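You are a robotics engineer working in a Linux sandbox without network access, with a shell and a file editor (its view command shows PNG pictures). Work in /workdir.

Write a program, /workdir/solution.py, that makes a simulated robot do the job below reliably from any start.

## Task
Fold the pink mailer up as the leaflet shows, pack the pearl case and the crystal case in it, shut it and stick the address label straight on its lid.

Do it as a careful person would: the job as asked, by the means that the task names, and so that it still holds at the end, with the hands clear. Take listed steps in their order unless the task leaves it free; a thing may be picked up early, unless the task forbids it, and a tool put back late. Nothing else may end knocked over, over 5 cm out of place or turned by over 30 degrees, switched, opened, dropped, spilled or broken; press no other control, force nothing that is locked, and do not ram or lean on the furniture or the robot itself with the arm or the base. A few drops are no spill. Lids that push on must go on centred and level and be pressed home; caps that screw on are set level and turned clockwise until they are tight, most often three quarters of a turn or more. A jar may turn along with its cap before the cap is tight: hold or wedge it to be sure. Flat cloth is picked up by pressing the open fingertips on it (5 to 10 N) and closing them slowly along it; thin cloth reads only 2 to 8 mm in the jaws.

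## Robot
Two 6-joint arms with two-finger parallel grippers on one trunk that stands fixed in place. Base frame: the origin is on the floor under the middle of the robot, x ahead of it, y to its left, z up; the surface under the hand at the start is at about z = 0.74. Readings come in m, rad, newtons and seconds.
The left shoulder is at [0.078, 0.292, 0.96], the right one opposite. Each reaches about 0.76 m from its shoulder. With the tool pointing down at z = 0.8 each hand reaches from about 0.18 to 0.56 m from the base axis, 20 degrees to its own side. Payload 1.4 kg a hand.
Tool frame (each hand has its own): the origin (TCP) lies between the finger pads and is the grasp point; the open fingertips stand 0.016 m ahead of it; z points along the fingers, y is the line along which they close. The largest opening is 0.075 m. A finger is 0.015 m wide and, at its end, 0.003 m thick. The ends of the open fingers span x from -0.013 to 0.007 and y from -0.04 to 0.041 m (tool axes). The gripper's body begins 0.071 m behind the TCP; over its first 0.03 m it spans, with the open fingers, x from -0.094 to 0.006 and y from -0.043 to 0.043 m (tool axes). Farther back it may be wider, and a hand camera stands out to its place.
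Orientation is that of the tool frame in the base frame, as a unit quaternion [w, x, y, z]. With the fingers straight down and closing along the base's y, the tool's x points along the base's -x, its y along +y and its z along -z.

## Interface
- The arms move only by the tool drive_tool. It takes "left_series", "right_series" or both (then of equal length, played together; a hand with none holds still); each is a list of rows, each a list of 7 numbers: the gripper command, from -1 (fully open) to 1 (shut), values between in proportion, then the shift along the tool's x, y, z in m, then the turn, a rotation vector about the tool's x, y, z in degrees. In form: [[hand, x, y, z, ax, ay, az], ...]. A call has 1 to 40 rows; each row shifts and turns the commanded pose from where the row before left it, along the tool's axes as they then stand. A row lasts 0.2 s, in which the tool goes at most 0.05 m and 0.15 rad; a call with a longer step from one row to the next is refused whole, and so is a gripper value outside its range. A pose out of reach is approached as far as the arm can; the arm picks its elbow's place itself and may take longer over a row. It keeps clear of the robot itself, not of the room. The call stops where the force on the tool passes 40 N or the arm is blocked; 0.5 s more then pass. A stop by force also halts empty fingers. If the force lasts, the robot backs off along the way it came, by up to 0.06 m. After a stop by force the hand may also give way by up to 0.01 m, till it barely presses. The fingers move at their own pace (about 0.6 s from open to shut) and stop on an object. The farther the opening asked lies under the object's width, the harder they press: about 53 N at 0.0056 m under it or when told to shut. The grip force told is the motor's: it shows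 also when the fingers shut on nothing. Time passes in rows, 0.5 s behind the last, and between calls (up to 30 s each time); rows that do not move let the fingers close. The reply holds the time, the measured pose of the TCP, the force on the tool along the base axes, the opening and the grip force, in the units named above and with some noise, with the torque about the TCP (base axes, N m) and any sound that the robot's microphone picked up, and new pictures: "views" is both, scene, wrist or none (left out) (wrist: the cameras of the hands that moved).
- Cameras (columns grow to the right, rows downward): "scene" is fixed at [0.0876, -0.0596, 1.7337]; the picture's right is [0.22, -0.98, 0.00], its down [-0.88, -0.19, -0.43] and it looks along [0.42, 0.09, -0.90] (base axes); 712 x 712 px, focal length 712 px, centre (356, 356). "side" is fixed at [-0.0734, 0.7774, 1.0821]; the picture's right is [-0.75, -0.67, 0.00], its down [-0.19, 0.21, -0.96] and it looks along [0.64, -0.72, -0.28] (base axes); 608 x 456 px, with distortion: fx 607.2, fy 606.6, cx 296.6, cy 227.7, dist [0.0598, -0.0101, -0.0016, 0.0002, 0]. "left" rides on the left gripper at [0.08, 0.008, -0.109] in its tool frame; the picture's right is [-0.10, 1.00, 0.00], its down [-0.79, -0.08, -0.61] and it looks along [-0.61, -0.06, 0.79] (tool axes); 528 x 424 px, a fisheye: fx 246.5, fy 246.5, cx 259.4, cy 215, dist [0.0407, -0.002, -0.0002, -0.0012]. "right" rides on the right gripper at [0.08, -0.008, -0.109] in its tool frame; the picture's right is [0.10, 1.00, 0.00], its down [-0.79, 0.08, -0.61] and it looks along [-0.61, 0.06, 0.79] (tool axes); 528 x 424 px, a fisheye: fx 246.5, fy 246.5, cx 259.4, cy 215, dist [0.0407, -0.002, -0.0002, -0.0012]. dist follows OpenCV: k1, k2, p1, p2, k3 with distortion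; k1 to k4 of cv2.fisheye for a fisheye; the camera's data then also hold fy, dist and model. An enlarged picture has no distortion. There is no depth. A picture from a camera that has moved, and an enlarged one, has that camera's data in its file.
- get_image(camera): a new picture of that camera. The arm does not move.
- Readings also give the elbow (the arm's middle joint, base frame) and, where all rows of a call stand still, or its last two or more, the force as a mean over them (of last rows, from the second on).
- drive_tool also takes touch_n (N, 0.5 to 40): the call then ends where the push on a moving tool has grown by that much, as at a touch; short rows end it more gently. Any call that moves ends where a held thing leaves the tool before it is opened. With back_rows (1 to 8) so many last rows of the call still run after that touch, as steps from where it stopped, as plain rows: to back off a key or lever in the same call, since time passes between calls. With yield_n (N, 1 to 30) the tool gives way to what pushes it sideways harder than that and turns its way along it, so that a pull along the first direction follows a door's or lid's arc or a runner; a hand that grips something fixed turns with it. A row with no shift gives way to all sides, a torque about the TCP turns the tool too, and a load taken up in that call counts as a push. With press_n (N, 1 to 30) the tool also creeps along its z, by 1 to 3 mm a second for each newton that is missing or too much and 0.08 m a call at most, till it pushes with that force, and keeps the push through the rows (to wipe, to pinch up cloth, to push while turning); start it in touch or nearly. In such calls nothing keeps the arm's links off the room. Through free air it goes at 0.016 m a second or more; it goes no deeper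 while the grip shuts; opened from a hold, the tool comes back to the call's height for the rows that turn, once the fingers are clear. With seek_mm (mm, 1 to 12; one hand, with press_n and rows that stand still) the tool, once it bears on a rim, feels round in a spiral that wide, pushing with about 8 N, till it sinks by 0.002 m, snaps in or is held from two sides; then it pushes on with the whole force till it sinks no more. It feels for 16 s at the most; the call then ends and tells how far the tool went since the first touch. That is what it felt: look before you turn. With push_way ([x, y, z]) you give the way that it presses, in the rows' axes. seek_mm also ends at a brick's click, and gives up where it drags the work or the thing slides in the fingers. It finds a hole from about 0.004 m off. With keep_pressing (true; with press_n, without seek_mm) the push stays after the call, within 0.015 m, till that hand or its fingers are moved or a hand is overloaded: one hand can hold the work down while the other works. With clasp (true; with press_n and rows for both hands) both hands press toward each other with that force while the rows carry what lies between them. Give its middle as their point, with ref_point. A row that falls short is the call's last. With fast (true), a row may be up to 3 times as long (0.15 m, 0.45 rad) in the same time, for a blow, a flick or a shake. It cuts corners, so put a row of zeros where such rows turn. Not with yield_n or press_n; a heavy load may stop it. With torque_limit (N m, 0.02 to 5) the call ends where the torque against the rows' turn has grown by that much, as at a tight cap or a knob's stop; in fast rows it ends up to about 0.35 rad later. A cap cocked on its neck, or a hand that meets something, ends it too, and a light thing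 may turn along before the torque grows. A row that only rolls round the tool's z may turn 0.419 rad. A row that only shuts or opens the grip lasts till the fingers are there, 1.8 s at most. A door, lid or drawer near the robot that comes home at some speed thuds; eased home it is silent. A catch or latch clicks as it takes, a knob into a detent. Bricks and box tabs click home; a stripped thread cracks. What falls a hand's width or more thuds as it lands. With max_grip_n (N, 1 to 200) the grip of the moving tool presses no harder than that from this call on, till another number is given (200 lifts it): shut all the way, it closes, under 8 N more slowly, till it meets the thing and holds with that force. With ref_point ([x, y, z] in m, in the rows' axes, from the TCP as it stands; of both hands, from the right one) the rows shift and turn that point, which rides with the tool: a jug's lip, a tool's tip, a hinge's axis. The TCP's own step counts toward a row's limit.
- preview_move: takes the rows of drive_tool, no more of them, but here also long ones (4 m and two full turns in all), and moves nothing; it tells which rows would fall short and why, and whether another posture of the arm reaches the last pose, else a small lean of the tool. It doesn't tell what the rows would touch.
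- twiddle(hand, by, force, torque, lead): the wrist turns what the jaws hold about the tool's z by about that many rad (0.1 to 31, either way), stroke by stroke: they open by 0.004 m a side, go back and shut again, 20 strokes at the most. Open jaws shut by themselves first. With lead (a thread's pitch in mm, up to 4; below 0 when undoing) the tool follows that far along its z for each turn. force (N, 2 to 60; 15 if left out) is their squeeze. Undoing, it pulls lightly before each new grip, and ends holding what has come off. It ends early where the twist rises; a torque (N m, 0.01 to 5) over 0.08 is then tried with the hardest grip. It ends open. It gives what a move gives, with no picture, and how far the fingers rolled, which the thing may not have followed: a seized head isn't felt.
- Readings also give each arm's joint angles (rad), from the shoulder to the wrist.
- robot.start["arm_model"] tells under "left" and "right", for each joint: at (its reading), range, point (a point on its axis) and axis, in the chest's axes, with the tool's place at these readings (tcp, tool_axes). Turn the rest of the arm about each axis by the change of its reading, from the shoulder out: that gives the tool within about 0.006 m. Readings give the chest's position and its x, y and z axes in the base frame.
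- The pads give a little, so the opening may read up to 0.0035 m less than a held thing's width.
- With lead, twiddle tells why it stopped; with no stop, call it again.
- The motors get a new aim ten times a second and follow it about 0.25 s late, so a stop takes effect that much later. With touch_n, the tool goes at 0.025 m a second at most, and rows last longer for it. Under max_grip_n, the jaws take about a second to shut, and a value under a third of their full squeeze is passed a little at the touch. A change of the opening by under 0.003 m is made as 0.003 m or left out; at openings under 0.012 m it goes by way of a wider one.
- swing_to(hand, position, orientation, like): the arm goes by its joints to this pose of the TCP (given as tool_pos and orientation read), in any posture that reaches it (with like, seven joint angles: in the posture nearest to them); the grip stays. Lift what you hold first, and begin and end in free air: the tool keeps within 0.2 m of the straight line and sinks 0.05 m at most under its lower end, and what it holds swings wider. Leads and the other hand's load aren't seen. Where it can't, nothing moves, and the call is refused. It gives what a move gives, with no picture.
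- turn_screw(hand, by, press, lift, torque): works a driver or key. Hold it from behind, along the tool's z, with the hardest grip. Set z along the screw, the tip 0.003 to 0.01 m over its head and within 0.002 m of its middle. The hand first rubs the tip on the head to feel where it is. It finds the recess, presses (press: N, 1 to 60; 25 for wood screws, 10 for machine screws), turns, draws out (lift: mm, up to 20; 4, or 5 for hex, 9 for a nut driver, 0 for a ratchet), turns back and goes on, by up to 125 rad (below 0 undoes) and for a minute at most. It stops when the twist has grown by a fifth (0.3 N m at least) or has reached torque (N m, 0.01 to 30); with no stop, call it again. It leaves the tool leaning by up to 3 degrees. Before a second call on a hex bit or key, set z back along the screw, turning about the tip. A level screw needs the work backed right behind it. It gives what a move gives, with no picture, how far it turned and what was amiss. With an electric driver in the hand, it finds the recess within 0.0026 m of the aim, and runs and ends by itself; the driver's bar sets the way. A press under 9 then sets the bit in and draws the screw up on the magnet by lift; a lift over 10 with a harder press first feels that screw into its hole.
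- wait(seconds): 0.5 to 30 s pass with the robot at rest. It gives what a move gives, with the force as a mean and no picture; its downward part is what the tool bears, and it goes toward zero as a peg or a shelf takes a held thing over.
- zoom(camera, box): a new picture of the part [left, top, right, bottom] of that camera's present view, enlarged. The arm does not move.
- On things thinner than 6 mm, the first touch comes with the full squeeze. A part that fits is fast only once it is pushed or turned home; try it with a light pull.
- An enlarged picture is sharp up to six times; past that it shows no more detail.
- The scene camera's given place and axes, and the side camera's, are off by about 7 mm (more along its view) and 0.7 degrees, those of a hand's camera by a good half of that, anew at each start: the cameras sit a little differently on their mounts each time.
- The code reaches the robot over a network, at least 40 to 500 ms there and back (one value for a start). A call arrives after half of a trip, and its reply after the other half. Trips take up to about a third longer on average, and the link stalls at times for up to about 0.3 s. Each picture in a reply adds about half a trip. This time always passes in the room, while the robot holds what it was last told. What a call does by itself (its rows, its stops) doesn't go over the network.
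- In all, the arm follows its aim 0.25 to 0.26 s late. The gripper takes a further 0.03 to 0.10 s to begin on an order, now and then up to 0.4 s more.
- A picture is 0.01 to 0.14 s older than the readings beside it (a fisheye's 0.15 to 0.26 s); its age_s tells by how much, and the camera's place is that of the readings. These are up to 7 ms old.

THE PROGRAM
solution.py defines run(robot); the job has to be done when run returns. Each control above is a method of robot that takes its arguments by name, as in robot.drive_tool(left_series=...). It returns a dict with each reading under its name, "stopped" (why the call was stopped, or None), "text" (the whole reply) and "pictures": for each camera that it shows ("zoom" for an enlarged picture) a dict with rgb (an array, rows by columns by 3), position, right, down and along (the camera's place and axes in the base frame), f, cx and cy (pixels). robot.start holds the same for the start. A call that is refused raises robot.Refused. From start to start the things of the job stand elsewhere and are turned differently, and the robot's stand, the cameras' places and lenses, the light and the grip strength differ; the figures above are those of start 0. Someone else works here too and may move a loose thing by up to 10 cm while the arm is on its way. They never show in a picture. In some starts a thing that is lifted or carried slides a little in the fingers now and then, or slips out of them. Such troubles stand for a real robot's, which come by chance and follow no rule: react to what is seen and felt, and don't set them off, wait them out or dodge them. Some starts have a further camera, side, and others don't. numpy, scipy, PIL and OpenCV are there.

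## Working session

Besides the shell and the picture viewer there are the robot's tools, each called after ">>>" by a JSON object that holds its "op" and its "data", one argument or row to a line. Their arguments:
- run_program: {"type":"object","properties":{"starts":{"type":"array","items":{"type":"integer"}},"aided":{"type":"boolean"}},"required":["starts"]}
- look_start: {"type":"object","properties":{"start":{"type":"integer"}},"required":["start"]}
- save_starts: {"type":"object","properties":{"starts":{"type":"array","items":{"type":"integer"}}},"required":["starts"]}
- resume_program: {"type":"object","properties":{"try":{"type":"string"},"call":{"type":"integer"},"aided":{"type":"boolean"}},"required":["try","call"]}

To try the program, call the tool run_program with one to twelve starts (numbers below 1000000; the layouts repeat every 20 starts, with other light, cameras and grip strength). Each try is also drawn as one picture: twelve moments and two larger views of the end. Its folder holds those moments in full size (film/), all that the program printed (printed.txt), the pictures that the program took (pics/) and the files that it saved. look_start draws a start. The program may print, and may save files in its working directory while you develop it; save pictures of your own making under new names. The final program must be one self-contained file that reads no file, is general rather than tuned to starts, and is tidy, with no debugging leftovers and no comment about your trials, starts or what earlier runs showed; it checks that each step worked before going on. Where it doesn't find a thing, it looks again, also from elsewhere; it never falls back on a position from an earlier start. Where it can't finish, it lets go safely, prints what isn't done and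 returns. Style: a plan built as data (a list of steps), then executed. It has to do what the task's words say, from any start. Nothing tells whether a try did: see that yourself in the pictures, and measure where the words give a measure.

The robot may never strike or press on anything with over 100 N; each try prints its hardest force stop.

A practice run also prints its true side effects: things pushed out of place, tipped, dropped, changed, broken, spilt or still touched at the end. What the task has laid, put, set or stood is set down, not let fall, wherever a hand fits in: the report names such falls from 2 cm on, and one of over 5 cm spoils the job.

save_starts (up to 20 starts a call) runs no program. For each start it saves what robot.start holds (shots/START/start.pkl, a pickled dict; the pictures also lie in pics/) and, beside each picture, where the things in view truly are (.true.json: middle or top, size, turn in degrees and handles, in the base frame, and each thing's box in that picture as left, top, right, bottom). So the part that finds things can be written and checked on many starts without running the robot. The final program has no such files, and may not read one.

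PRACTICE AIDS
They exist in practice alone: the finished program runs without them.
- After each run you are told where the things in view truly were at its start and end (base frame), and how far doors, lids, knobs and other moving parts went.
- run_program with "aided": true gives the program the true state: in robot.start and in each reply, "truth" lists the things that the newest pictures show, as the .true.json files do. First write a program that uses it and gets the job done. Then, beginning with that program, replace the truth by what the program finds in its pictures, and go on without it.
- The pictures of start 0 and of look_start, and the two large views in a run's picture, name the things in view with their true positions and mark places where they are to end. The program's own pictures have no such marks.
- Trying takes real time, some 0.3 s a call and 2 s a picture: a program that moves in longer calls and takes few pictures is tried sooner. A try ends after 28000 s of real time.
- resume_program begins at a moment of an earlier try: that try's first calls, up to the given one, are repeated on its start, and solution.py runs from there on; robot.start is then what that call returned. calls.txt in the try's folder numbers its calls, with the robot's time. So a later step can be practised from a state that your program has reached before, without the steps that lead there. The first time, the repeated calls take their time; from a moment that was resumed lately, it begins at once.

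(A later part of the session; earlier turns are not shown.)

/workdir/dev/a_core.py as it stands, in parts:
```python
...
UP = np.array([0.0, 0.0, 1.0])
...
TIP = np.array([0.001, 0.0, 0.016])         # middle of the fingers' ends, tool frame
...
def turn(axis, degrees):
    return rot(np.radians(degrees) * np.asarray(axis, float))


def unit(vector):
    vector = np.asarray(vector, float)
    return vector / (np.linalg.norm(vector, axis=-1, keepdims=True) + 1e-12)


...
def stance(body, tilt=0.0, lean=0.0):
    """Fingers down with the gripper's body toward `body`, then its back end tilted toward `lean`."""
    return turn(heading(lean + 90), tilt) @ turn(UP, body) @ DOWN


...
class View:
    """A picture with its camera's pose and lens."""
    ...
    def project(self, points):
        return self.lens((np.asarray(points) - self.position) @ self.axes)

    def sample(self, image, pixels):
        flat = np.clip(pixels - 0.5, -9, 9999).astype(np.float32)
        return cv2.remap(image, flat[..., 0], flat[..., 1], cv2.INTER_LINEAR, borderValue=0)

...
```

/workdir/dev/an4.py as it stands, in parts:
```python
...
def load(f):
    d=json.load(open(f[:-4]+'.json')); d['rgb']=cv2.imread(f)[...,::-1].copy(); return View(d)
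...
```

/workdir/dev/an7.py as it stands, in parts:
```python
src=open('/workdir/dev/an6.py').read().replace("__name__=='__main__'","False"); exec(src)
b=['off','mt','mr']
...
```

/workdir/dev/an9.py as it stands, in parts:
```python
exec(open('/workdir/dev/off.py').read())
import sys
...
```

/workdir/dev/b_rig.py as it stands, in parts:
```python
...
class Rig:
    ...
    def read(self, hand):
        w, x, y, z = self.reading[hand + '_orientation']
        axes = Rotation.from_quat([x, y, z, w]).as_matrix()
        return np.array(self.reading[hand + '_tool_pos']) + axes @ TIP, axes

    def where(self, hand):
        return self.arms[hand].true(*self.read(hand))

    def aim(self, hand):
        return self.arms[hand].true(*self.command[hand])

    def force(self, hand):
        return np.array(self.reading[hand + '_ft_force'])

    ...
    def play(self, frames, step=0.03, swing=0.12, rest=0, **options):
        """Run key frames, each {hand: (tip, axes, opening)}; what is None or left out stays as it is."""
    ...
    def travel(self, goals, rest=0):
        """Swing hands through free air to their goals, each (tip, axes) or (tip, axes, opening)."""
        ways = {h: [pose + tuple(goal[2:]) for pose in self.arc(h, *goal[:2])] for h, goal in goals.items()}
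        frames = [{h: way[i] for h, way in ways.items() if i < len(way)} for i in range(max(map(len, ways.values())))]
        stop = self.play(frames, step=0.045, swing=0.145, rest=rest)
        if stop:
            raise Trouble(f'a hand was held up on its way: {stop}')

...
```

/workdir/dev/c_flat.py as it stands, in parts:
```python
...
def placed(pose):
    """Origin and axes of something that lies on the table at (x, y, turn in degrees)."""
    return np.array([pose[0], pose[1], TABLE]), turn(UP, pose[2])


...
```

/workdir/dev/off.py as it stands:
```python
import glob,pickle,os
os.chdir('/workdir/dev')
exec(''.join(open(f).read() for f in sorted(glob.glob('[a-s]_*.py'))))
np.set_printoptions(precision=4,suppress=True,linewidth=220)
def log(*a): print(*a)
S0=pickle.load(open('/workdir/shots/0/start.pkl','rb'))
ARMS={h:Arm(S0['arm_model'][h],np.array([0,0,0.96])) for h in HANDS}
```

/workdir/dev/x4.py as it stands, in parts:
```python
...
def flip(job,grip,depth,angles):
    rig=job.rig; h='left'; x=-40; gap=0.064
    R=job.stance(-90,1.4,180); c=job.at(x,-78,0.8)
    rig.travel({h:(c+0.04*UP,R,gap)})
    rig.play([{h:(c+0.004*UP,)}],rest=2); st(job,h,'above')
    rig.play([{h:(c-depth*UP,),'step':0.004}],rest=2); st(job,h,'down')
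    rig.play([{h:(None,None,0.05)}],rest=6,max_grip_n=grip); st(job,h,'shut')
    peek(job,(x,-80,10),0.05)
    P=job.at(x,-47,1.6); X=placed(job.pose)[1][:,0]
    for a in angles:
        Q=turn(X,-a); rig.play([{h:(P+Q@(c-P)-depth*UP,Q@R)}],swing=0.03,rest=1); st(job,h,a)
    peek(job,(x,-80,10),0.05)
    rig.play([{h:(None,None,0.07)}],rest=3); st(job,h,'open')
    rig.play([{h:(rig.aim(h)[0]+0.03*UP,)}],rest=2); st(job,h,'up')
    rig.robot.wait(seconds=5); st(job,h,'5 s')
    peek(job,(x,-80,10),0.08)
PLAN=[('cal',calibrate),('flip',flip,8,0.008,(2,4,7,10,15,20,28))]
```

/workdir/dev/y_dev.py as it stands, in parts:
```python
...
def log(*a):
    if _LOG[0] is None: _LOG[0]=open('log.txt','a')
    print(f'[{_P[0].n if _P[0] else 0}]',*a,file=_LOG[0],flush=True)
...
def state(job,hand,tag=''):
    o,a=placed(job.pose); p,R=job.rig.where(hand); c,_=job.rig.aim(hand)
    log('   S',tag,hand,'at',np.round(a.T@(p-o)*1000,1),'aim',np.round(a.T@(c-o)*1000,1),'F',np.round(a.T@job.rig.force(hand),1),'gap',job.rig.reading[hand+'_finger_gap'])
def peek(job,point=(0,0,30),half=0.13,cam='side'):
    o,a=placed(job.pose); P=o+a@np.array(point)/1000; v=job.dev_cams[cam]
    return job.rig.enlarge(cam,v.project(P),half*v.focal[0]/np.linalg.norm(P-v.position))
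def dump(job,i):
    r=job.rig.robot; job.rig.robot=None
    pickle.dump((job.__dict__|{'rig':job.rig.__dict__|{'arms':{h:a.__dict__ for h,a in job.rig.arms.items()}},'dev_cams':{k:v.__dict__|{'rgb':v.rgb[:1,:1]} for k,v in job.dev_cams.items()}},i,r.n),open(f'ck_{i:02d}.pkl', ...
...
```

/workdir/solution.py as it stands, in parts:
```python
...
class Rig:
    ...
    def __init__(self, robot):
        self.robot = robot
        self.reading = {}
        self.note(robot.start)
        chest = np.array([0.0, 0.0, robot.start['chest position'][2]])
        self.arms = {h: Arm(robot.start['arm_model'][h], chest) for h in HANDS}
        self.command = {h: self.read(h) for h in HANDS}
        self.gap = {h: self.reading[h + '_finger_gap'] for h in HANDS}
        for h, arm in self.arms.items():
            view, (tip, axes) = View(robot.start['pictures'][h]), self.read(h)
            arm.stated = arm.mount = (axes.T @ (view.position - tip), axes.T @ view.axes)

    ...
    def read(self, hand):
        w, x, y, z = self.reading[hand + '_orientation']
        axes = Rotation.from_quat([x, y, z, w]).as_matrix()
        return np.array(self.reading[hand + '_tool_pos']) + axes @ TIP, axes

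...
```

```bash
cd /workdir/dev && ./lg; ./mont - 3 500 zoom
```

```text
/workdir/runs/018_start15
[49] === step 1 flip
[51]    S above rear [ -39.9 -110.6    4.5] front [-39.9 -46.6   5.9] F [-0.   1.1  0.5] grip 0.1 0.0 [0.354, 0.019, 0.741] 0
[52]    S down rear [ -40.5 -110.4   -2. ] front [-40.7 -46.7  -0.2] F [ 0.  -1.9 18. ] grip 0.0 0.0 [0.354, 0.019, 0.741] 0
[53]    S shut rear [ -40.7 -107.4   -1.9] front [-40.8 -49.8  -0.2] F [ 2.2 -0.6 16.5] grip 6.6 0.1 [0.352, 0.018, 0.741] 0
[55]    S 2 rear [ -40.8 -107.1   -0.2] front [-41.  -49.6  -0.1] F [ 1.  -3.6 16.5] grip 6.4 1.6 [0.352, 0.018, 0.741] 0
[56]    S 4 rear [ -40.6 -106.9    2. ] front [-40.8 -49.5  -0. ] F [ 1.3 -3.  15.7] grip 6.0 4.0 [0.352, 0.018, 0.741] 0
[57]    S 7 rear [ -40.5 -106.7    5.2] front [-40.7 -49.7   0.2] F [ 1.2 -2.8 14.1] grip 5.2 7.2 [0.352, 0.018, 0.741] 0
[58]    S 10 rear [ -40.5 -106.2    8.5] front [-40.6 -49.6   0.3] F [ 2.5 -1.8 13.6] grip 5.1 10.6 [0.352, 0.018, 0.741] 0
[59]    S 15 rear [ -40.7 -101.1   12. ] front [-41.  -52.4   0.8] F [ 0.5 -0.6 12.3] grip 0.0 0.1 [0.352, 0.018, 0.741] 0
[60]    S 20 rear [ -40.2 -100.3   17.1] front [-40.7 -52.9   1.5] F [ 0.2  0.3 10. ] grip 0.0 0.1 [0.352, 0.018, 0.741] 0
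[61]    S 28 rear [-39.9 -98.2  24.1] front [-40.2 -53.5   2. ] F [-0.8  1.6  8.8] grip 0.1 0.1 [0.352, 0.019, 0.741] 0
[63]    S open rear [ -39.8 -112.5   33.8] front [-40.9 -51.5   1. ] F [ 2.4  2.  13.5] grip 0.0 0.1 [0.352, 0.019, 0.741] 0
[64]    S up rear [ -38.7 -107.6   52.6] front [-38.8 -45.5  21. ] F [-1.2  0.2 -0.3] grip 0.0 0.1 [0.352, 0.019, 0.741] 0
[65]    S 5 s rear [ -38.7 -107.6   52.6] front [-38.8 -45.5  21. ] F [-1.2  0.2 -0.3] grip 0.0 0.1 [0.352, 0.019, 0.741] 0
[66]    T end ([0.352, 0.019, 0.741], -81.0, 0) 
/workdir/runs/018_start15 3
```

View /workdir/view/m.png

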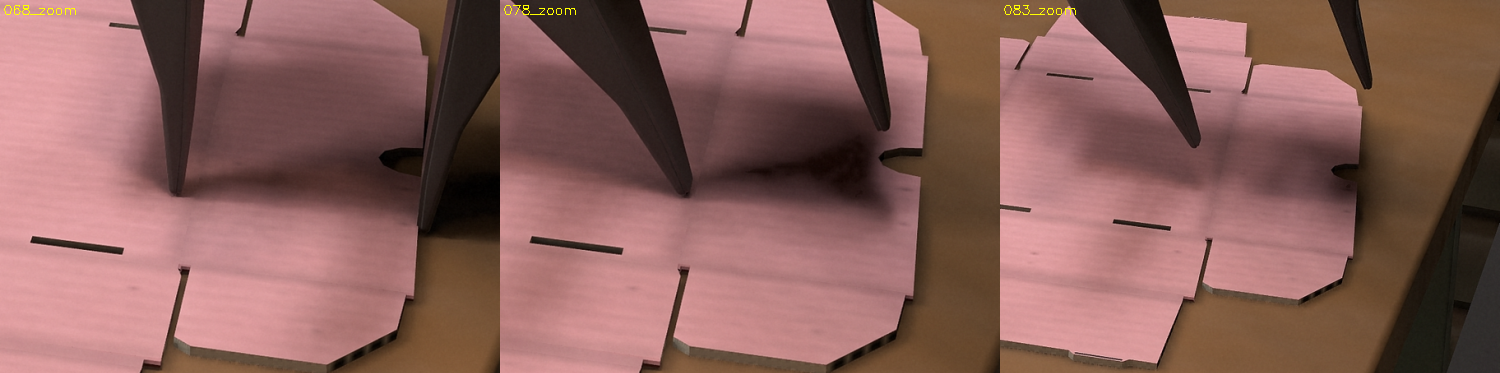

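```bash
cd /workdir/dev && python3 - <<'E'
s=open('x4.py').read()
s=s.replace("'grip',","'Tx',round(a[:,0]@job.rig.reading[h+'_wrist_torque'],2),'grip',")
s=s.replace("Q=turn(X,-a); rig.play([{h:(P+Q@(c-P)-depth*UP,Q@R)}],swing=0.03,rest=1)","Q=turn(X,-a); rig.play([{h:(P+Q@(c-P)-(depth+a*0.00012)*UP,Q@R)}],swing=0.04,rest=1,max_grip_n=grip)")
s=s.replace("('flip',flip,8,0.008,(2,4,7,10,15,20,28))","('flip',flip,16,0.011,(8,16,24,32))")
s=s.replace("(None,None,0.05)","(None,None,0.04)")
open('x4.py','w').write(s)
E
./bld -r 012 1 x4.py
```

```text
resume: try 012_start15 call 49
built 40462
```

>>> {"op": "resume_program", "data": {
  "try": "012_start15",
  "call": 49,
  "aided": true
}}

```text
start 15: the program ran to its end; ended at 108 s after 14 calls; force stops 0; side effects: none; picture: runs/019_start15/film.png
truly, at the start (base frame, m): pink mailer middle [0.354, 0.019, 0.741], turned -81.0 degrees; pearl case middle [0.572, 0.284, 0.748], turned 77.0 degrees; pink mailer inside top [0.358, 0.019, 0.742], turned -81.0 degrees; crystal case middle [0.456, 0.288, 0.748], turned 117.0 degrees; address label middle [0.562, -0.215, 0.815], turned -54.0 degrees; pink mailer right front ear middle [0.294, -0.104, 0.741], turned to -0.0 degrees (shut 90.0, open 0.0); pink mailer right outer wall middle [0.372, -0.1, 0.741], turned to -0.0 degrees (shut 90.0, open 0.0); pink mailer right wall top middle [0.377, -0.129, 0.741], turned to 0.0 degrees (shut 90.0, open 0.0); pink mailer right inner wall middle [0.382, -0.158, 0.741], turned to 0.0 degrees (shut 90.0, open 0.0); pink mailer front wall middle [0.276, 0.006, 0.741], turned to 0.0 degrees (shut 90.0, open 0.0); pink mailer right back ear middle [0.448, -0.08, 0.741], turned to 0.0 degrees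 (shut 90.0, open 0.0); pink mailer back wall middle [0.433, 0.031, 0.741], turned to -0.0 degrees (shut 90.0, open 0.0); pink mailer left inner wall middle [0.327, 0.196, 0.741], turned to 0.0 degrees (shut 90.0, open 0.0); pink mailer left wall top middle [0.331, 0.166, 0.741], turned to 0.0 degrees (shut 90.0, open 0.0); pink mailer left outer wall middle [0.336, 0.137, 0.741], turned to -0.0 degrees (shut 90.0, open 0.0); pink mailer right lid wing middle [0.527, -0.058, 0.741], turned to 0.0 degrees (shut 90.0, open 0.0)
truly, at the end (base frame, m): pink mailer middle [0.348, 0.02, 0.741], turned -81.0 degrees; pearl case middle [0.572, 0.284, 0.748], turned 77.0 degrees; pink mailer inside top [0.352, 0.02, 0.743], turned -81.0 degrees; crystal case middle [0.456, 0.288, 0.748], turned 117.0 degrees; address label middle [0.562, -0.215, 0.815], turned -54.0 degrees; pink mailer front wall middle [0.27, 0.007, 0.744], turned to 5.5 degrees (shut 90.0, open 0.0); pink mailer left front ear middle [0.254, 0.118, 0.744], turned to 0.0 degrees (shut 90.0, open 0.0); pink mailer left outer wall middle [0.33, 0.138, 0.741], turned to 0.1 degrees (shut 90.0, open 0.0); pink mailer left wall top middle [0.325, 0.167, 0.741], turned to -0.0 degrees (shut 90.0, open 0.0); pink mailer right front ear middle [0.289, -0.103, 0.744], turned to 0.0 degrees (shut 90.0, open 0.0); pink mailer back wall middle [0.427, 0.032, 0.741], turned to -0.2 degrees (shut 90.0, open 0.0); pink mailer left inner wall middle [0.321, 0.197, 0.742], turned to -0.0 degrees (shut 90.0, open 0.0); pink mailer left back ear middle [0.408, 0.142, 0.741], turned to 0.0 degrees (shut 90.0, open 0.0); pink mailer right outer wall middle [0.367, -0.098, 0.741], turned to 0.1 degrees (shut 90.0, open 0.0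); pink mailer right wall top middle [0.371, -0.128, 0.742], turned to -0.0 degrees (shut 90.0, open 0.0); pink mailer right back ear middle [0.443, -0.079, 0.741], turned to 0.0 degrees (shut 90.0, open 0.0)
truly, parts that move: pink mailer right front ear turns from 90 (shut) to 0 (open) degrees: -0 at the start, -0 to -0 on the way, 0 at the end; pink mailer right outer wall turns from 90 (shut) to 0 (open) degrees: -0 at the start, -0 to 0.1 on the way, 0.1 at the end; pink mailer right wall top turns from 90 (shut) to 0 (open) degrees: 0 at the start, 0 to 0 on the way, -0 at the end; pink mailer right inner wall turns from 90 (shut) to 0 (open) degrees: 0 at the start, 0 to 0 on the way, 0 at the end; pink mailer front wall turns from 90 (shut) to 0 (open) degrees: 0 at the start, 0 to 24.6 on the way, 5.5 at the end; pink mailer right back ear turns from 90 (shut) to 0 (open) degrees: 0 at the start, 0 to 0 on the way, 0 at the end; pink mailer back wall turns from 90 (shut) to 0 (open) degrees: -0 at the start, -0.2 to -0 on the way, -0.2 at the end; pink mailer left inner wall turns from 90 (shut) to 0 (open) degrees: 0 at the start, 0 to 0 on the way, -0 at the end
```

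```bash
cd /workdir/dev && ./lg
```

```text
/workdir/runs/019_start15
[49] === step 1 flip
[51]    S above rear [ -40.2 -110.6    4.3] front [-40.3 -46.6   5.7] F [-0.2 -0.2  0.5] Tx -0.01 grip 0.1 0.0 [0.354, 0.019, 0.741] 0
[52]    S down rear [ -41.  -110.    -2.5] front [-41.3 -46.3  -0.8] F [ 1.5 -1.  23.8] Tx -0.01 grip 0.0 0.0 [0.354, 0.019, 0.741] 0
[53]    S shut rear [ -41.4 -106.9   -2.4] front [-41.6 -51.5  -0.9] F [ 2.4 -4.5 23.6] Tx 0.53 grip 12.8 0.2 [0.352, 0.018, 0.741] 0
[55]    S 8 rear [ -41.3 -106.2    5.6] front [-41.4 -51.5  -0.6] F [ 2.2 -3.7 23.1] Tx 0.75 grip 14.5 8.5 [0.352, 0.019, 0.741] 0
[56]    S 16 rear [ -41.2 -104.9   13.2] front [-41.4 -52.   -0.4] F [ 2.8 -0.4 22.8] Tx 0.73 grip 12.6 17.0 [0.352, 0.019, 0.741] 0
[57]    S 24 rear [ -40.6 -102.3   20.3] front [-41.4 -54.9   0.3] F [ 2.7  1.4 19.1] Tx 0.65 grip 13.0 24.6 [0.352, 0.019, 0.741] 0
[58]   !! ['stopped in row 4 (left hand): the held thing left the tool; the commanded pose is now the measured one'] stopped in row 4 (left hand): the held thing left the tool; the commanded pose is now the measured one
[58]    S 32 rear [-42.1 -96.6  24.4] front [-43.  -62.8   4.4] F [ 2.   1.1 -0.4] Tx -0.03 grip 0.0 5.5 [0.348, 0.02, 0.741] 0
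[60]    S open rear [ -41.6 -118.3   40.4] front [-44.4 -60.1   2.6] F [ 1.7 -0.2  7.2] Tx 0.17 grip 0.1 5.5 [0.348, 0.02, 0.741] 0
[61]    S up rear [ -40.1 -109.7   58.4] front [-41.5 -49.5  23. ] F [-0.1 -0.1 -0.3] Tx -0.0 grip 0.1 5.5 [0.348, 0.02, 0.741] 0
[62]    S 5 s rear [ -40.1 -109.7   58.4] front [-41.5 -49.5  23. ] F [-0.1 -0.1 -0.3] Tx -0.0 grip 0.1 5.5 [0.348, 0.02, 0.741] 0
[63]    T end ([0.348, 0.02, 0.741], -81.0, 0) fw=6
```

```bash
cd /workdir/dev && cat > x4.py <<'E'
def st(job,h,tag):
    o,a=placed(job.pose); p,Q=job.rig.where(h); gap=job.rig.reading[h+'_finger_gap']; s=np.sign(Q[:,1]@a[:,1]); T=_P[0].T
    log('   S',tag,'rear',np.round(a.T@(p-s*Q[:,1]*gap/2-o)*1000,1),'front',np.round(a.T@(p+s*Q[:,1]*gap/2-o)*1000,1),'F',np.round(a.T@job.rig.force(h),1),'Tx',round(a[:,0]@job.rig.reading[h+'_wrist_torque'],2),'grip',job.rig.reading[h+'_grasp_force'],T['front wall']['now'],T['pink mailer']['centre'],T['pink mailer']['tilt'])
def flip(job,grip,depth,angles):
    rig=job.rig; h='left'; x=-40; gap=0.072
    R=job.stance(-90,1.3,180); c=job.at(x,-74,0.8)
    rig.travel({h:(c+0.04*UP,R,gap)})
    rig.play([{h:(c+0.004*UP,)}],rest=2); st(job,h,'above')
    rig.play([{h:(c-depth*UP,),'step':0.004}],rest=2); st(job,h,'down')
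    rig.play([{h:(None,None,0.04)}],rest=6,max_grip_n=grip); st(job,h,'shut')
    P=job.at(x,-40,1.6); X=placed(job.pose)[1][:,0]
    for a in angles:
        Q=turn(X,-a); rig.play([{h:(P+Q@(c-P)-(depth+a*0.00012)*UP,Q@R)}],swing=0.04,rest=1,max_grip_n=grip); st(job,h,a)
    rig.play([{h:(None,None,0.075)}],rest=3); st(job,h,'open')
    rig.play([{h:(rig.aim(h)[0]+0.06*UP,)}],rest=2); st(job,h,'up')
def pin(job):
    rig=job.rig; R=job.stance(90,30,-90)
    m=_P[0].T['pink mailer']; job.pose=np.array([*m['centre'][:2],m['yaw']])
    rig.travel({'left':(job.at(-60,-125,60),job.stance(-90,35,180),0)})
    rig.travel({'right':(job.at(70,30,50),R,0.06)})
    rig.play([{'right':(job.at(70,30,8),)},{'right':(job.at(70,30,4)+0.012*job.stance(90,20,-90)[:,2],),'step':0.004}],rest=2); state(job,'right')
def push(job):
    rig=job.rig; h='left'; x=-60
    R=job.stance(-90,35,180)
    rig.play([{h:(job.at(x,-112,10),R)},{h:(job.at(x,-110,2.2),)}],rest=2); st(job,h,'down')
    rig.play([{h:(job.at(x,-100,2.5),),'step':0.004}],rest=2); st(job,h,'in')
    prev=5
    for goal in (30,45,60,75,90,105,120,135):
        at=lambda a,r=42: job.at(x,-52.4-r*np.cos(np.radians(a))-3*np.sin(np.radians(a)),1+r*np.sin(np.radians(a))-2*np.cos(np.radians(a)))
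        rig.play([{h:(at(a),)} for a in np.linspace(prev,goal,8)],rest=2); st(job,h,goal)
        prev=max(12,goal-40)
        rig.play([{h:(at(a),)} for a in np.linspace(goal,prev,6)],rest=2); st(job,h,'  back')
    rig.robot.wait(seconds=20); st(job,h,'  20 s')
    peek(job)
PLAN=[('cal',calibrate),('flip',flip,13,0.013,(10,20,30)),('pin',pin),('push',push)]
E
./bld -r 012 1 x4.py
```

```text
resume: try 012_start15 call 49
built 41476
```

>>> {"op": "resume_program", "data": {
  "try": "012_start15",
  "call": 49,
  "aided": true
}}

```text
start 15: the program ran to its end; ended at 103 s after 10 calls; force stops 0; side effects: none; picture: runs/020_start15/film.png
truly, at the start (base frame, m): pink mailer middle [0.354, 0.019, 0.741], turned -81.0 degrees; pearl case middle [0.572, 0.284, 0.748], turned 77.0 degrees; pink mailer inside top [0.358, 0.019, 0.742], turned -81.0 degrees; crystal case middle [0.456, 0.288, 0.748], turned 117.0 degrees; address label middle [0.562, -0.215, 0.815], turned -54.0 degrees; pink mailer right front ear middle [0.294, -0.104, 0.741], turned to -0.0 degrees (shut 90.0, open 0.0); pink mailer right outer wall middle [0.372, -0.1, 0.741], turned to -0.0 degrees (shut 90.0, open 0.0); pink mailer right wall top middle [0.377, -0.129, 0.741], turned to 0.0 degrees (shut 90.0, open 0.0); pink mailer right inner wall middle [0.382, -0.158, 0.741], turned to 0.0 degrees (shut 90.0, open 0.0); pink mailer front wall middle [0.276, 0.006, 0.741], turned to 0.0 degrees (shut 90.0, open 0.0); pink mailer right back ear middle [0.448, -0.08, 0.741], turned to 0.0 degrees (shut 90.0, open 0.0); pink mailer back wall middle [0.433, 0.031, 0.741], turned to -0.0 degrees (shut 90.0, open 0.0); pink mailer left inner wall middle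 [0.327, 0.196, 0.741], turned to 0.0 degrees (shut 90.0, open 0.0); pink mailer left wall top middle [0.331, 0.166, 0.741], turned to 0.0 degrees (shut 90.0, open 0.0); pink mailer left outer wall middle [0.336, 0.137, 0.741], turned to -0.0 degrees (shut 90.0, open 0.0); pink mailer right lid wing middle [0.527, -0.058, 0.741], turned to 0.0 degrees (shut 90.0, open 0.0)
truly, at the end (base frame, m): pink mailer middle [0.347, 0.018, 0.741], turned -81.0 degrees; pearl case middle [0.572, 0.284, 0.748], turned 77.0 degrees; pink mailer inside top [0.351, 0.019, 0.743], turned -81.0 degrees; crystal case middle [0.456, 0.288, 0.748], turned 117.0 degrees; address label middle [0.562, -0.215, 0.815], turned -54.0 degrees; pink mailer front wall middle [0.27, 0.006, 0.745], turned to 8.9 degrees (shut 90.0, open 0.0); pink mailer left front ear middle [0.253, 0.117, 0.745], turned to 0.0 degrees (shut 90.0, open 0.0); pink mailer left outer wall middle [0.329, 0.137, 0.741], turned to 0.0 degrees (shut 90.0, open 0.0); pink mailer left wall top middle [0.324, 0.166, 0.741], turned to 0.0 degrees (shut 90.0, open 0.0); pink mailer right front ear middle [0.288, -0.104, 0.745], turned to 0.0 degrees (shut 90.0, open 0.0); pink mailer left inner wall middle [0.32, 0.195, 0.741], turned to -0.0 degrees (shut 90.0, open 0.0); pink mailer back wall middle [0.426, 0.031, 0.741], turned to -0.0 degrees (shut 90.0, open 0.0); pink mailer left back ear middle [0.407, 0.141, 0.741], turned to 0.0 degrees (shut 90.0, open 0.0); pink mailer right outer wall middle [0.366, -0.1, 0.741], turned to 0.2 degrees (shut 90.0, open 0.0); pink mailer right wall top middle [0.371, -0.129, 0.741], turned to -0.0 degrees (shut 90.0, open 0.0); pink mailer right back ear middle [0.442, -0.08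, 0.741], turned to 0.0 degrees (shut 90.0, open 0.0)
truly, parts that move: pink mailer right front ear turns from 90 (shut) to 0 (open) degrees: -0 at the start, -0 to -0 on the way, 0 at the end; pink mailer right outer wall turns from 90 (shut) to 0 (open) degrees: -0 at the start, -0 to 0.2 on the way, 0.2 at the end; pink mailer right wall top turns from 90 (shut) to 0 (open) degrees: 0 at the start, 0 to 0 on the way, -0 at the end; pink mailer right inner wall turns from 90 (shut) to 0 (open) degrees: 0 at the start, 0 to 0 on the way, 0 at the end; pink mailer front wall turns from 90 (shut) to 0 (open) degrees: 0 at the start, 0 to 24.5 on the way, 8.9 at the end; pink mailer right back ear turns from 90 (shut) to 0 (open) degrees: 0 at the start, 0 to 0 on the way, 0 at the end; pink mailer back wall turns from 90 (shut) to 0 (open) degrees: -0 at the start, -0 to -0 on the way, -0 at the end; pink mailer left inner wall turns from 90 (shut) to 0 (open) degrees: 0 at the start, 0 to 0 on the way, -0 at the end
hand was held up on its way: {stop}')
<run_path>.Trouble: a hand was held up on its way: fell short
```

```bash
cd /workdir/dev && ./lg
```

```text
/workdir/runs/020_start15
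[49] === step 1 flip
[51]    S above rear [ -40.2 -110.2    4.5] front [-40.4 -38.2   5.9] F [ 0.1 -0.1  0.2] Tx -0.01 grip 0.1 0.0 [0.354, 0.019, 0.741] 0
[52]    S down rear [ -41.3 -110.5   -2.7] front [-41.7 -38.7  -1.2] F [ 1.6 -1.  26. ] Tx -0.05 grip 0.0 0.0 [0.354, 0.019, 0.741] 0
[53]    S shut rear [ -41.7 -108.1   -2.6] front [-42.  -42.8  -1. ] F [ 2.  -1.7 24.7] Tx -0.05 grip 8.9 0.2 [0.352, 0.018, 0.741] 0
[54]    S 10 rear [ -42.6 -107.     8. ] front [-43.  -43.2  -1.4] F [ 2.4 -3.5 26.2] Tx 0.97 grip 13.6 11.8 [0.352, 0.018, 0.741] 0
[55]    S 20 rear [ -42.6 -104.1   19.2] front [-42.8 -43.7  -1.1] F [ 2.7  0.4 24.4] Tx 0.87 grip 8.6 24.5 [0.352, 0.018, 0.741] 0
[56]    S 30 rear [-40.4 -91.5  24.6] front [-41.  -47.7   0.8] F [ 4.   7.1 23.5] Tx 0.81 grip 0.1 8.9 [0.35, 0.018, 0.741] 0
[57]    S open rear [ -39.8 -111.1   38.1] front [-41.9 -47.8  -0.3] F [ 4.7  2.7 21.3] Tx 0.71 grip 0.0 8.9 [0.347, 0.018, 0.741] 0
[58]    S up rear [ -38.6 -105.    79.4] front [-38.9 -39.5  43.1] F [1.1 0.8 0.6] Tx -0.01 grip 0.0 8.9 [0.347, 0.018, 0.741] 0
[58]    T end ([0.347, 0.018, 0.741], -81.0, 0) fw=9
[58] === step 2 pin
[59]   !! ["left hand out of reach, approached as far as the arm can: row 8 (row 8: the arm would meet the robot's body; short by 0.006 m and 0.105 rad)"] None
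[59] Traceback (most recent call last):
  File "solution.py", line 659, in run
    log('=== step',i,name); fn(job,*args); truth('end'); dump(job,i+1)
                            ~~^^^^^^^^^^^
  File "solution.py", line 681, in pin
    rig.travel({'left':(job.at(-60,-125,60),job.stance(-90,35,180),0)})
    ~~~~~~~~~~^^^^^^^^^^^^^^^^^^^^^^^^^^^^^^^^^^^^^^^^^^^^^^^^^^^^^^^^^
  File "solution.py", line 306, in travel
    raise Trouble(f'a hand was held up on its way: {stop}')
<run_path>.Trouble: a hand was held up on its way: fell short
```

```bash
cd /workdir/dev && python3 - <<'E'
s=open('x4.py').read()
s=s.replace("(job.at(-60,-125,60),job.stance(-90,35,180),0)","(job.at(-60,-112,60),job.stance(-90,20,180),0)")
s=s.replace("R=job.stance(-90,35,180)","R=job.stance(-90,24,180)")
s=s.replace("at=lambda a,r=42: job.at(x,-52.4-r*np.cos(np.radians(a))-3*np.sin(np.radians(a)),1+r*np.sin(np.radians(a))-2*np.cos(np.radians(a)))",
"rr=lambda a: np.interp(a,[0,60,90],[47,44,42]); at=lambda a: job.at(x,-52.4-rr(a)*np.cos(np.radians(a))-3*np.sin(np.radians(a)),max(2,1+rr(a)*np.sin(np.radians(a))-np.interp(a,[0,60],[6,2])*np.cos(np.radians(a))))")
s=s.replace("job.at(x,-100,2.5)","job.at(x,-102,2)").replace("(10,20,30))","(10,20,26))")
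open('x4.py','w').write(s)
E
./bld -r 020 2 x4.py
```

```text
resume: try 020_start15 call 58
built 41700
```

>>> {"op": "resume_program", "data": {
  "try": "020_start15",
  "call": 58,
  "aided": true
}}

```text
start 15: the program ran to its end; ended at 103 s after 1 calls; force stops 0; side effects: none; picture: runs/021_start15/film.png
truly, at the start (base frame, m): pink mailer middle [0.354, 0.019, 0.741], turned -81.0 degrees; pearl case middle [0.572, 0.284, 0.748], turned 77.0 degrees; pink mailer inside top [0.358, 0.019, 0.742], turned -81.0 degrees; crystal case middle [0.456, 0.288, 0.748], turned 117.0 degrees; address label middle [0.562, -0.215, 0.815], turned -54.0 degrees; pink mailer right front ear middle [0.294, -0.104, 0.741], turned to -0.0 degrees (shut 90.0, open 0.0); pink mailer right outer wall middle [0.372, -0.1, 0.741], turned to -0.0 degrees (shut 90.0, open 0.0); pink mailer right wall top middle [0.377, -0.129, 0.741], turned to 0.0 degrees (shut 90.0, open 0.0); pink mailer right inner wall middle [0.382, -0.158, 0.741], turned to 0.0 degrees (shut 90.0, open 0.0); pink mailer front wall middle [0.276, 0.006, 0.741], turned to 0.0 degrees (shut 90.0, open 0.0); pink mailer right back ear middle [0.448, -0.08, 0.741], turned to 0.0 degrees (shut 90.0, open 0.0); pink mailer back wall middle [0.433, 0.031, 0.741], turned to -0.0 degrees (shut 90.0, open 0.0); pink mailer left inner wall middle [0.327, 0.196, 0.741], turned to 0.0 degrees (shut 90.0, open 0.0); pink mailer left wall top middle [0.331, 0.166, 0.741], turned to 0.0 degrees (shut 90.0, open 0.0); pink mailer left outer wall middle [0.336, 0.137, 0.741], turned to -0.0 degrees (shut 90.0, open 0.0); pink mailer right lid wing middle [0.527, -0.058, 0.741], turned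 to 0.0 degrees (shut 90.0, open 0.0)
truly, at the end (base frame, m): pink mailer middle [0.347, 0.018, 0.741], turned -81.0 degrees; pearl case middle [0.572, 0.284, 0.748], turned 77.0 degrees; pink mailer inside top [0.351, 0.019, 0.743], turned -81.0 degrees; crystal case middle [0.456, 0.288, 0.748], turned 117.0 degrees; address label middle [0.562, -0.215, 0.815], turned -54.0 degrees; pink mailer front wall middle [0.27, 0.006, 0.745], turned to 8.9 degrees (shut 90.0, open 0.0); pink mailer left front ear middle [0.253, 0.117, 0.745], turned to 0.0 degrees (shut 90.0, open 0.0); pink mailer left outer wall middle [0.329, 0.137, 0.741], turned to 0.0 degrees (shut 90.0, open 0.0); pink mailer left wall top middle [0.324, 0.166, 0.741], turned to 0.0 degrees (shut 90.0, open 0.0); pink mailer right front ear middle [0.288, -0.104, 0.745], turned to 0.0 degrees (shut 90.0, open 0.0); pink mailer left inner wall middle [0.32, 0.195, 0.741], turned to -0.0 degrees (shut 90.0, open 0.0); pink mailer back wall middle [0.426, 0.031, 0.741], turned to -0.0 degrees (shut 90.0, open 0.0); pink mailer left back ear middle [0.407, 0.141, 0.741], turned to 0.0 degrees (shut 90.0, open 0.0); pink mailer right outer wall middle [0.366, -0.1, 0.741], turned to 0.2 degrees (shut 90.0, open 0.0); pink mailer right wall top middle [0.371, -0.129, 0.741], turned to -0.0 degrees (shut 90.0, open 0.0); pink mailer right back ear middle [0.442, -0.08, 0.741], turned to 0.0 degrees (shut 90.0, open 0.0)
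truly, parts that move: pink mailer right front ear turns from 90 (shut) to 0 (open) degrees: -0 at the start, -0 to -0 on the way, 0 at the end; pink mailer right outer wall turns from 90 (shut) to 0 (open) degrees: -0 at the start, -0 to 0.2 on the way, 0.2 at the end; pink mailer right wall top turns from 90 (shut) to 0 (open) degrees: 0 at the start, 0 to 0 on the way, -0 at the end; pink mailer right inner wall turns from 90 (shut) to 0 (open) degrees: 0 at the start, 0 to 0 on the way, 0 at the end; pink mailer front wall turns from 90 (shut) to 0 (open) degrees: 0 at the start, 0 to 24.5 on the way, 8.9 at the end; pink mailer right back ear turns from 90 (shut) to 0 (open) degrees: 0 at the start, 0 to 0 on the way, 0 at the end; pink mailer back wall turns from 90 (shut) to 0 (open) degrees: -0 at the start, -0 to -0 on the way, -0 at the end; pink mailer left inner wall turns from 90 (shut) to 0 (open) degrees: 0 at the start, 0 to 0 on the way, -0 at the end
hand was held up on its way: {stop}')
<run_path>.Trouble: a hand was held up on its way: fell short
```

```bash
cd /workdir/dev && ./lg | cut -c1-200; head -3 /workdir/runs/020_start15/calls.txt
```

```text
/workdir/runs/021_start15
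[58] === step 2 pin
[59]   !! ["left hand out of reach, approached as far as the arm can: row 8 (row 8: the arm would meet the robot's body; short by 0.007 m and 0.105 rad)"] None
[59] Traceback (most recent call last):
  File "solution.py", line 659, in run
    log('=== step',i,name); fn(job,*args); truth('end'); dump(job,i+1)
                            ~~^^^^^^^^^^^
  File "solution.py", line 681, in pin
    rig.travel({'left':(job.at(-60,-112,60),job.stance(-90,20,180),0)})
    ~~~~~~~~~~^^^^^^^^^^^^^^^^^^^^^^^^^^^^^^^^^^^^^^^^^^^^^^^^^^^^^^^^^
  File "solution.py", line 306, in travel
    raise Trouble(f'a hand was held up on its way: {stop}')
<run_path>.Trouble: a hand was held up on its way: fell short

1 3.1 s drive_tool
2 3.4 s get_image
3 7.3 s drive_tool
```

```bash
cd /workdir/dev
cat > x5.py <<'E'
def shape(job):
    rig=job.rig; h='right'; cam=job.fixed['side']
    rig.travel({'left':(np.array([0.45,0.5,1.05]),stance(0,20,180))})
    P=np.array([0.40,0.0,0.80]); d=cam[0]-P; az=np.degrees(np.arctan2(d[1],d[0])); k=0
    for body,gap in ((az-90,0.075),(az,0.075),(az,0.0),(az-180,0.075)):
        R=stance(body,15,az+180)
        try: rig.travel({h:(P,R,gap)},rest=4)
        except Trouble as e: log(e); continue
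        tip,R=rig.where(h)
        v=peek(job,placed(job.pose)[1].T@(tip+R@[0,0,-0.13]-placed(job.pose)[0])*1000,0.19); v.position=cam[0]; v.axes=cam[1]@job.dev_cams['side'].axes.T@v.axes
        pickle.dump((v.__dict__,tip,R),open(f'shape{k}.pkl','wb')); k+=1
    R=stance(0); 
    rig.travel({h:(np.array([0.3,-0.2,1.0]),R)})
    for rows in ([[-1,0.25,0,0,0,0,0],[-1,0,0,0.2,0,0,0],[-1,0,0,-0.1,0,0,0],[-1,0,0,0.2,0,0,0]],):
        r=rig.robot.preview_move(right_series=rows); log(r['text']); log({k:v for k,v in r.items() if k not in('text','truth')})
PLAN=[('cal',calibrate),('shape',shape)]
E
./bld -r 012 1 x5.py
```

```text
resume: try 012_start15 call 49
built 40112
```

>>> {"op": "resume_program", "data": {
  "try": "012_start15",
  "call": 49
}}

```text
start 15: the program ran to its end; ended at 75 s after 0 calls; force stops 0; side effects: none; picture: runs/022_start15/film.png
truly, at the start (base frame, m): pink mailer middle [0.354, 0.019, 0.741], turned -81.0 degrees; pearl case middle [0.572, 0.284, 0.748], turned 77.0 degrees; pink mailer inside top [0.358, 0.019, 0.742], turned -81.0 degrees; crystal case middle [0.456, 0.288, 0.748], turned 117.0 degrees; address label middle [0.562, -0.215, 0.815], turned -54.0 degrees; pink mailer right front ear middle [0.294, -0.104, 0.741], turned to -0.0 degrees (shut 90.0, open 0.0); pink mailer right outer wall middle [0.372, -0.1, 0.741], turned to -0.0 degrees (shut 90.0, open 0.0); pink mailer right wall top middle [0.377, -0.129, 0.741], turned to 0.0 degrees (shut 90.0, open 0.0); pink mailer right inner wall middle [0.382, -0.158, 0.741], turned to 0.0 degrees (shut 90.0, open 0.0); pink mailer front wall middle [0.276, 0.006, 0.741], turned to 0.0 degrees (shut 90.0, open 0.0); pink mailer right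 back ear middle [0.448, -0.08, 0.741], turned to 0.0 degrees (shut 90.0, open 0.0); pink mailer back wall middle [0.433, 0.031, 0.741], turned to -0.0 degrees (shut 90.0, open 0.0); pink mailer left inner wall middle [0.327, 0.196, 0.741], turned to 0.0 degrees (shut 90.0, open 0.0); pink mailer left wall top middle [0.331, 0.166, 0.741], turned to 0.0 degrees (shut 90.0, open 0.0); pink mailer left outer wall middle [0.336, 0.137, 0.741], turned to -0.0 degrees (shut 90.0, open 0.0); pink mailer right lid wing middle [0.527, -0.058, 0.741], turned to 0.0 degrees (shut 90.0, open 0.0)
truly, at the end (base frame, m): pink mailer middle [0.354, 0.019, 0.741], turned -81.0 degrees; pearl case middle [0.572, 0.284, 0.748], turned 77.0 degrees; pink mailer inside top [0.358, 0.019, 0.742], turned -81.0 degrees; crystal case middle [0.456, 0.288, 0.748], turned 117.0 degrees; address label middle [0.562, -0.215, 0.815], turned -54.0 degrees; pink mailer left inner wall middle [0.327, 0.196, 0.741], turned to 0.0 degrees (shut 90.0, open 0.0); pink mailer left wall top middle [0.331, 0.166, 0.741], turned to 0.0 degrees (shut 90.0, open 0.0); pink mailer right inner wall middle [0.382, -0.158, 0.741], turned to 0.0 degrees (shut 90.0, open 0.0); pink mailer left outer wall middle [0.336, 0.137, 0.741], turned to -0.0 degrees (shut 90.0, open 0.0); pink mailer right wall top middle [0.377, -0.129, 0.741], turned to 0.0 degrees (shut 90.0, open 0.0); pink mailer left back ear middle [0.414, 0.141, 0.741], turned to 0.0 degrees (shut 90.0, open 0.0); pink mailer left front ear middle [0.26, 0.117, 0.741], turned to -0.0 degrees (shut 90.0, open 0.0); pink mailer right front ear middle [0.294, -0.104, 0.741], turned to -0.0 degrees (shut 90.0, open 0.0); pink mailer right outer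 wall middle [0.372, -0.1, 0.741], turned to -0.0 degrees (shut 90.0, open 0.0); pink mailer left lid wing middle [0.495, 0.144, 0.741], turned to 0.0 degrees (shut 90.0, open 0.0); label feeder middle [0.596, -0.189, 0.777], turned -54.0 degrees
truly, parts that move: pink mailer right front ear turns from 90 (shut) to 0 (open) degrees: -0 at the start, -0 to -0 on the way, -0 at the end; pink mailer right outer wall turns from 90 (shut) to 0 (open) degrees: -0 at the start, -0 to -0 on the way, -0 at the end; pink mailer right wall top turns from 90 (shut) to 0 (open) degrees: 0 at the start, 0 to 0 on the way, 0 at the end; pink mailer right inner wall turns from 90 (shut) to 0 (open) degrees: 0 at the start, 0 to 0 on the way, 0 at the end; pink mailer front wall turns from 90 (shut) to 0 (open) degrees: 0 at the start, 0 to 0 on the way, 0 at the end; pink mailer right back ear turns from 90 (shut) to 0 (open) degrees: 0 at the start, 0 to 0 on the way, 0 at the end; pink mailer back wall turns from 90 (shut) to 0 (open) degrees: -0 at the start, -0 to -0 on the way, -0 at the end; pink mailer left inner wall turns from 90 (shut) to 0 (open) degrees: 0 at the start, 0 to 0 on the way, 0 at the end
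pose lies out of the {h} arm\'s reach')
<run_path>.Trouble: a pose lies out of the left arm's reach
```

```bash
cd /workdir/dev && W=600 ./lg; cat > an10.py <<'E'
exec(open('/workdir/dev/off.py').read())
ims=[]
for f in sorted(glob.glob('/workdir/runs/022*/shape*.pkl')):
    d,tip,R=pickle.load(open(f,'rb')); v=View.__new__(View); v.__dict__.update(d)
    look=R.T@unit(tip-v.position); ax=0 if abs(look[1])>abs(look[0]) else 1; print(look)
    u=np.arange(-140,140,0.5); w=np.arange(-300,15,0.5); G=np.zeros((len(w),len(u),3)); G[...,ax]=u[None]; G[...,2]=w[:,None]
    im=v.sample(v.rgb,v.project(tip+G/1000@R.T)); im=(255*(im/255.)**0.5).astype(np.uint8)[...,::-1].copy()
    for a in range(-140,140,20): cv2.line(im,((a+140)*2,0),((a+140)*2,630),(0,255,255) if a==0 else (0,130,0),1); cv2.putText(im,str(a),((a+140)*2,625),0,0.35,(0,255,255),1)
    for a in range(-300,15,20): cv2.line(im,(0,(a+300)*2),(560,(a+300)*2),(0,130,0),1); cv2.putText(im,str(a),(0,(a+300)*2),0,0.35,(0,255,255),1)
    ims.append(im)
cv2.imwrite('/workdir/view/m.png',np.hstack(ims[:3]))
E
python3 an10.py
```

```text
/workdir/runs/022_start15
[49] === step 1 shape
[49] Traceback (most recent call last):
  File "solution.py", line 659, in run
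    log('=== step',i,name); fn(job,*args); truth('end'); dump(job,i+1)
                            ~~^^^^^^^^^^^
  File "solution.py", line 665, in shape
    rig.travel({'left':(np.array([0.45,0.5,1.05]),stance(0,20,180))})
    ~~~~~~~~~~^^^^^^^^^^^^^^^^^^^^^^^^^^^^^^^^^^^^^^^^^^^^^^^^^^^^^^^
  File "solution.py", line 304, in travel
    stop = self.play(frames, step=0.045, swing=0.145, rest=rest)
  File "solution.py", line 643, in _rec
    r=_play(s,*a,**k)
  File "solution.py", line 279, in play
    raise Trouble(f'a pose lies out of the {h} arm\'s reach')
<run_path>.Trouble: a pose lies out of the left arm's reach
Traceback (most recent call last):
  File "/workdir/dev/an10.py", line 11, in <module>
    cv2.imwrite('/workdir/view/m.png',np.hstack(ims[:3]))
                                      ~~~~~~~~~^^^^^^^^^
ValueError: need at least one array to concatenate
```

View /workdir/view/m.png

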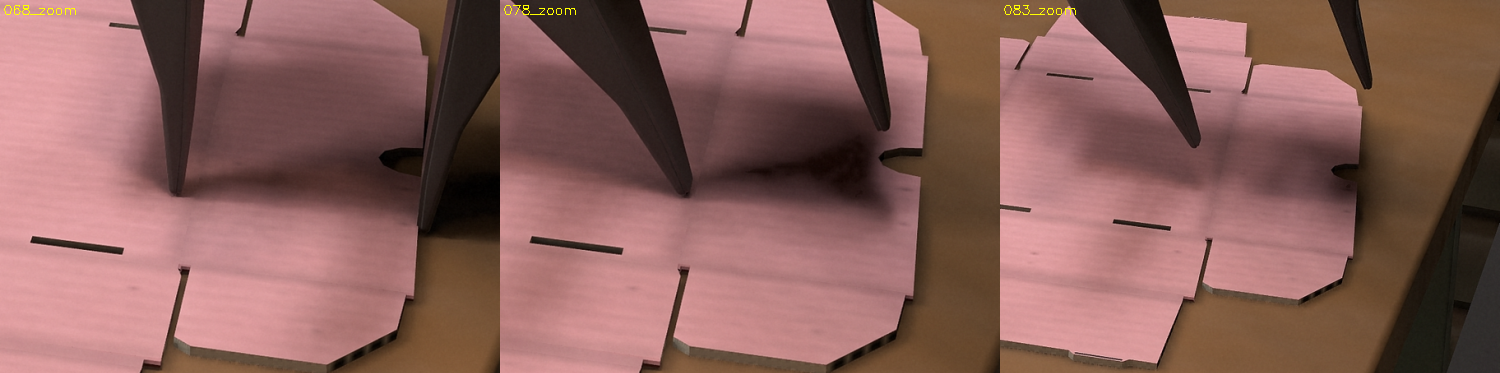

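```bash
cd /workdir/dev && cat > dry <<'E'
#!/usr/bin/env python3
"""dry [layout]: run solution.py (built with -r) against a mock robot that tracks perfectly"""
import sys,os,pickle,copy,json,glob,numpy as np,zlib,base64
from scipy.spatial.transform import Rotation as Ro
os.makedirs('/tmp/dry',exist_ok=True); os.chdir('/tmp/dry'); os.system('rm -f /tmp/dry/*')
G={'__name__':'sol'}; exec(compile(open('/workdir/solution.py').read(),'solution.py','exec'),G)
L=int(sys.argv[1]) if len(sys.argv)>1 else 15
S=pickle.load(open(f'/workdir/shots/{L}/start.pkl','rb'))
class M:
    class Refused(Exception): pass
    def __init__(s):
        s.start=dict(S); s.r={k:v for k,v in S.items() if k!='pictures'}
        if G['RESUME']: s.r.update(pickle.loads(zlib.decompress(base64.b64decode(G['RESUME'])))[0]['rig']['reading'])
        s.r.setdefault('truth',[])
    def rep(s,**k): return dict(s.r,text='',stopped=None,**k)
    def drive_tool(s,**k):
        for h in('left','right'):
            if h+'_series' not in k: continue
            w,x,y,z=s.r[h+'_orientation']; R=Ro.from_quat([x,y,z,w]).as_matrix(); p=np.array(s.r[h+'_tool_pos'])
            assert len(k[h+'_series'])<=40
            for row in k[h+'_series']:
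                assert np.linalg.norm(row[1:4])<=0.05 and np.linalg.norm(row[4:])<=8.59,row
                p=p+R@row[1:4]; R=R@Ro.from_rotvec(row[4:],degrees=True).as_matrix()
            x,y,z,w=Ro.from_matrix(R).as_quat(); s.r[h+'_orientation']=[w,x,y,z]; s.r[h+'_tool_pos']=list(p); s.r[h+'_finger_gap']=(1-row[0])*0.0375
        return s.rep(pictures={})
    def get_image(s,camera): return s.rep(pictures={camera:S['pictures'][camera]})
    def zoom(s,camera,box): return s.rep(pictures={'zoom':S['pictures'][camera]})
    def wait(s,seconds): return s.rep()
    def preview_move(s,**k): return s.rep()
G['DRY']=True
G['run'](M()); t=open('log.txt').read(); print(t[t.index('Traceback'):][-900:] if 'Traceback' in t else 'dry ok'); 
E
chmod +x dry; sed -i "s/np.array(\[0.45,0.5,1.05\]),stance(0,20,180)/np.array([0.5,0.5,1.0]),stance(0,50,180)/; s/np.array(\[0.3,-0.2,1.0\])/np.array([0.3,-0.2,0.95])/" x5.py; ./bld -r 012 1 x5.py; ./dry; cat /tmp/dry/log.txt | cut -c1-150
```

```text
resume: try 012_start15 call 49
built 40111
dry ok
[49] === step 1 shape
[60] 
[60] {'stopped': None, 'time': 73.1, 'left_tool_pos': [np.float64(0.48777049047439547), np.float64(0.5008396453529947), np.float64(1.0172031098125893)
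[60]    T end ([0.354, 0.019, 0.741], -81.0, 0) 
```

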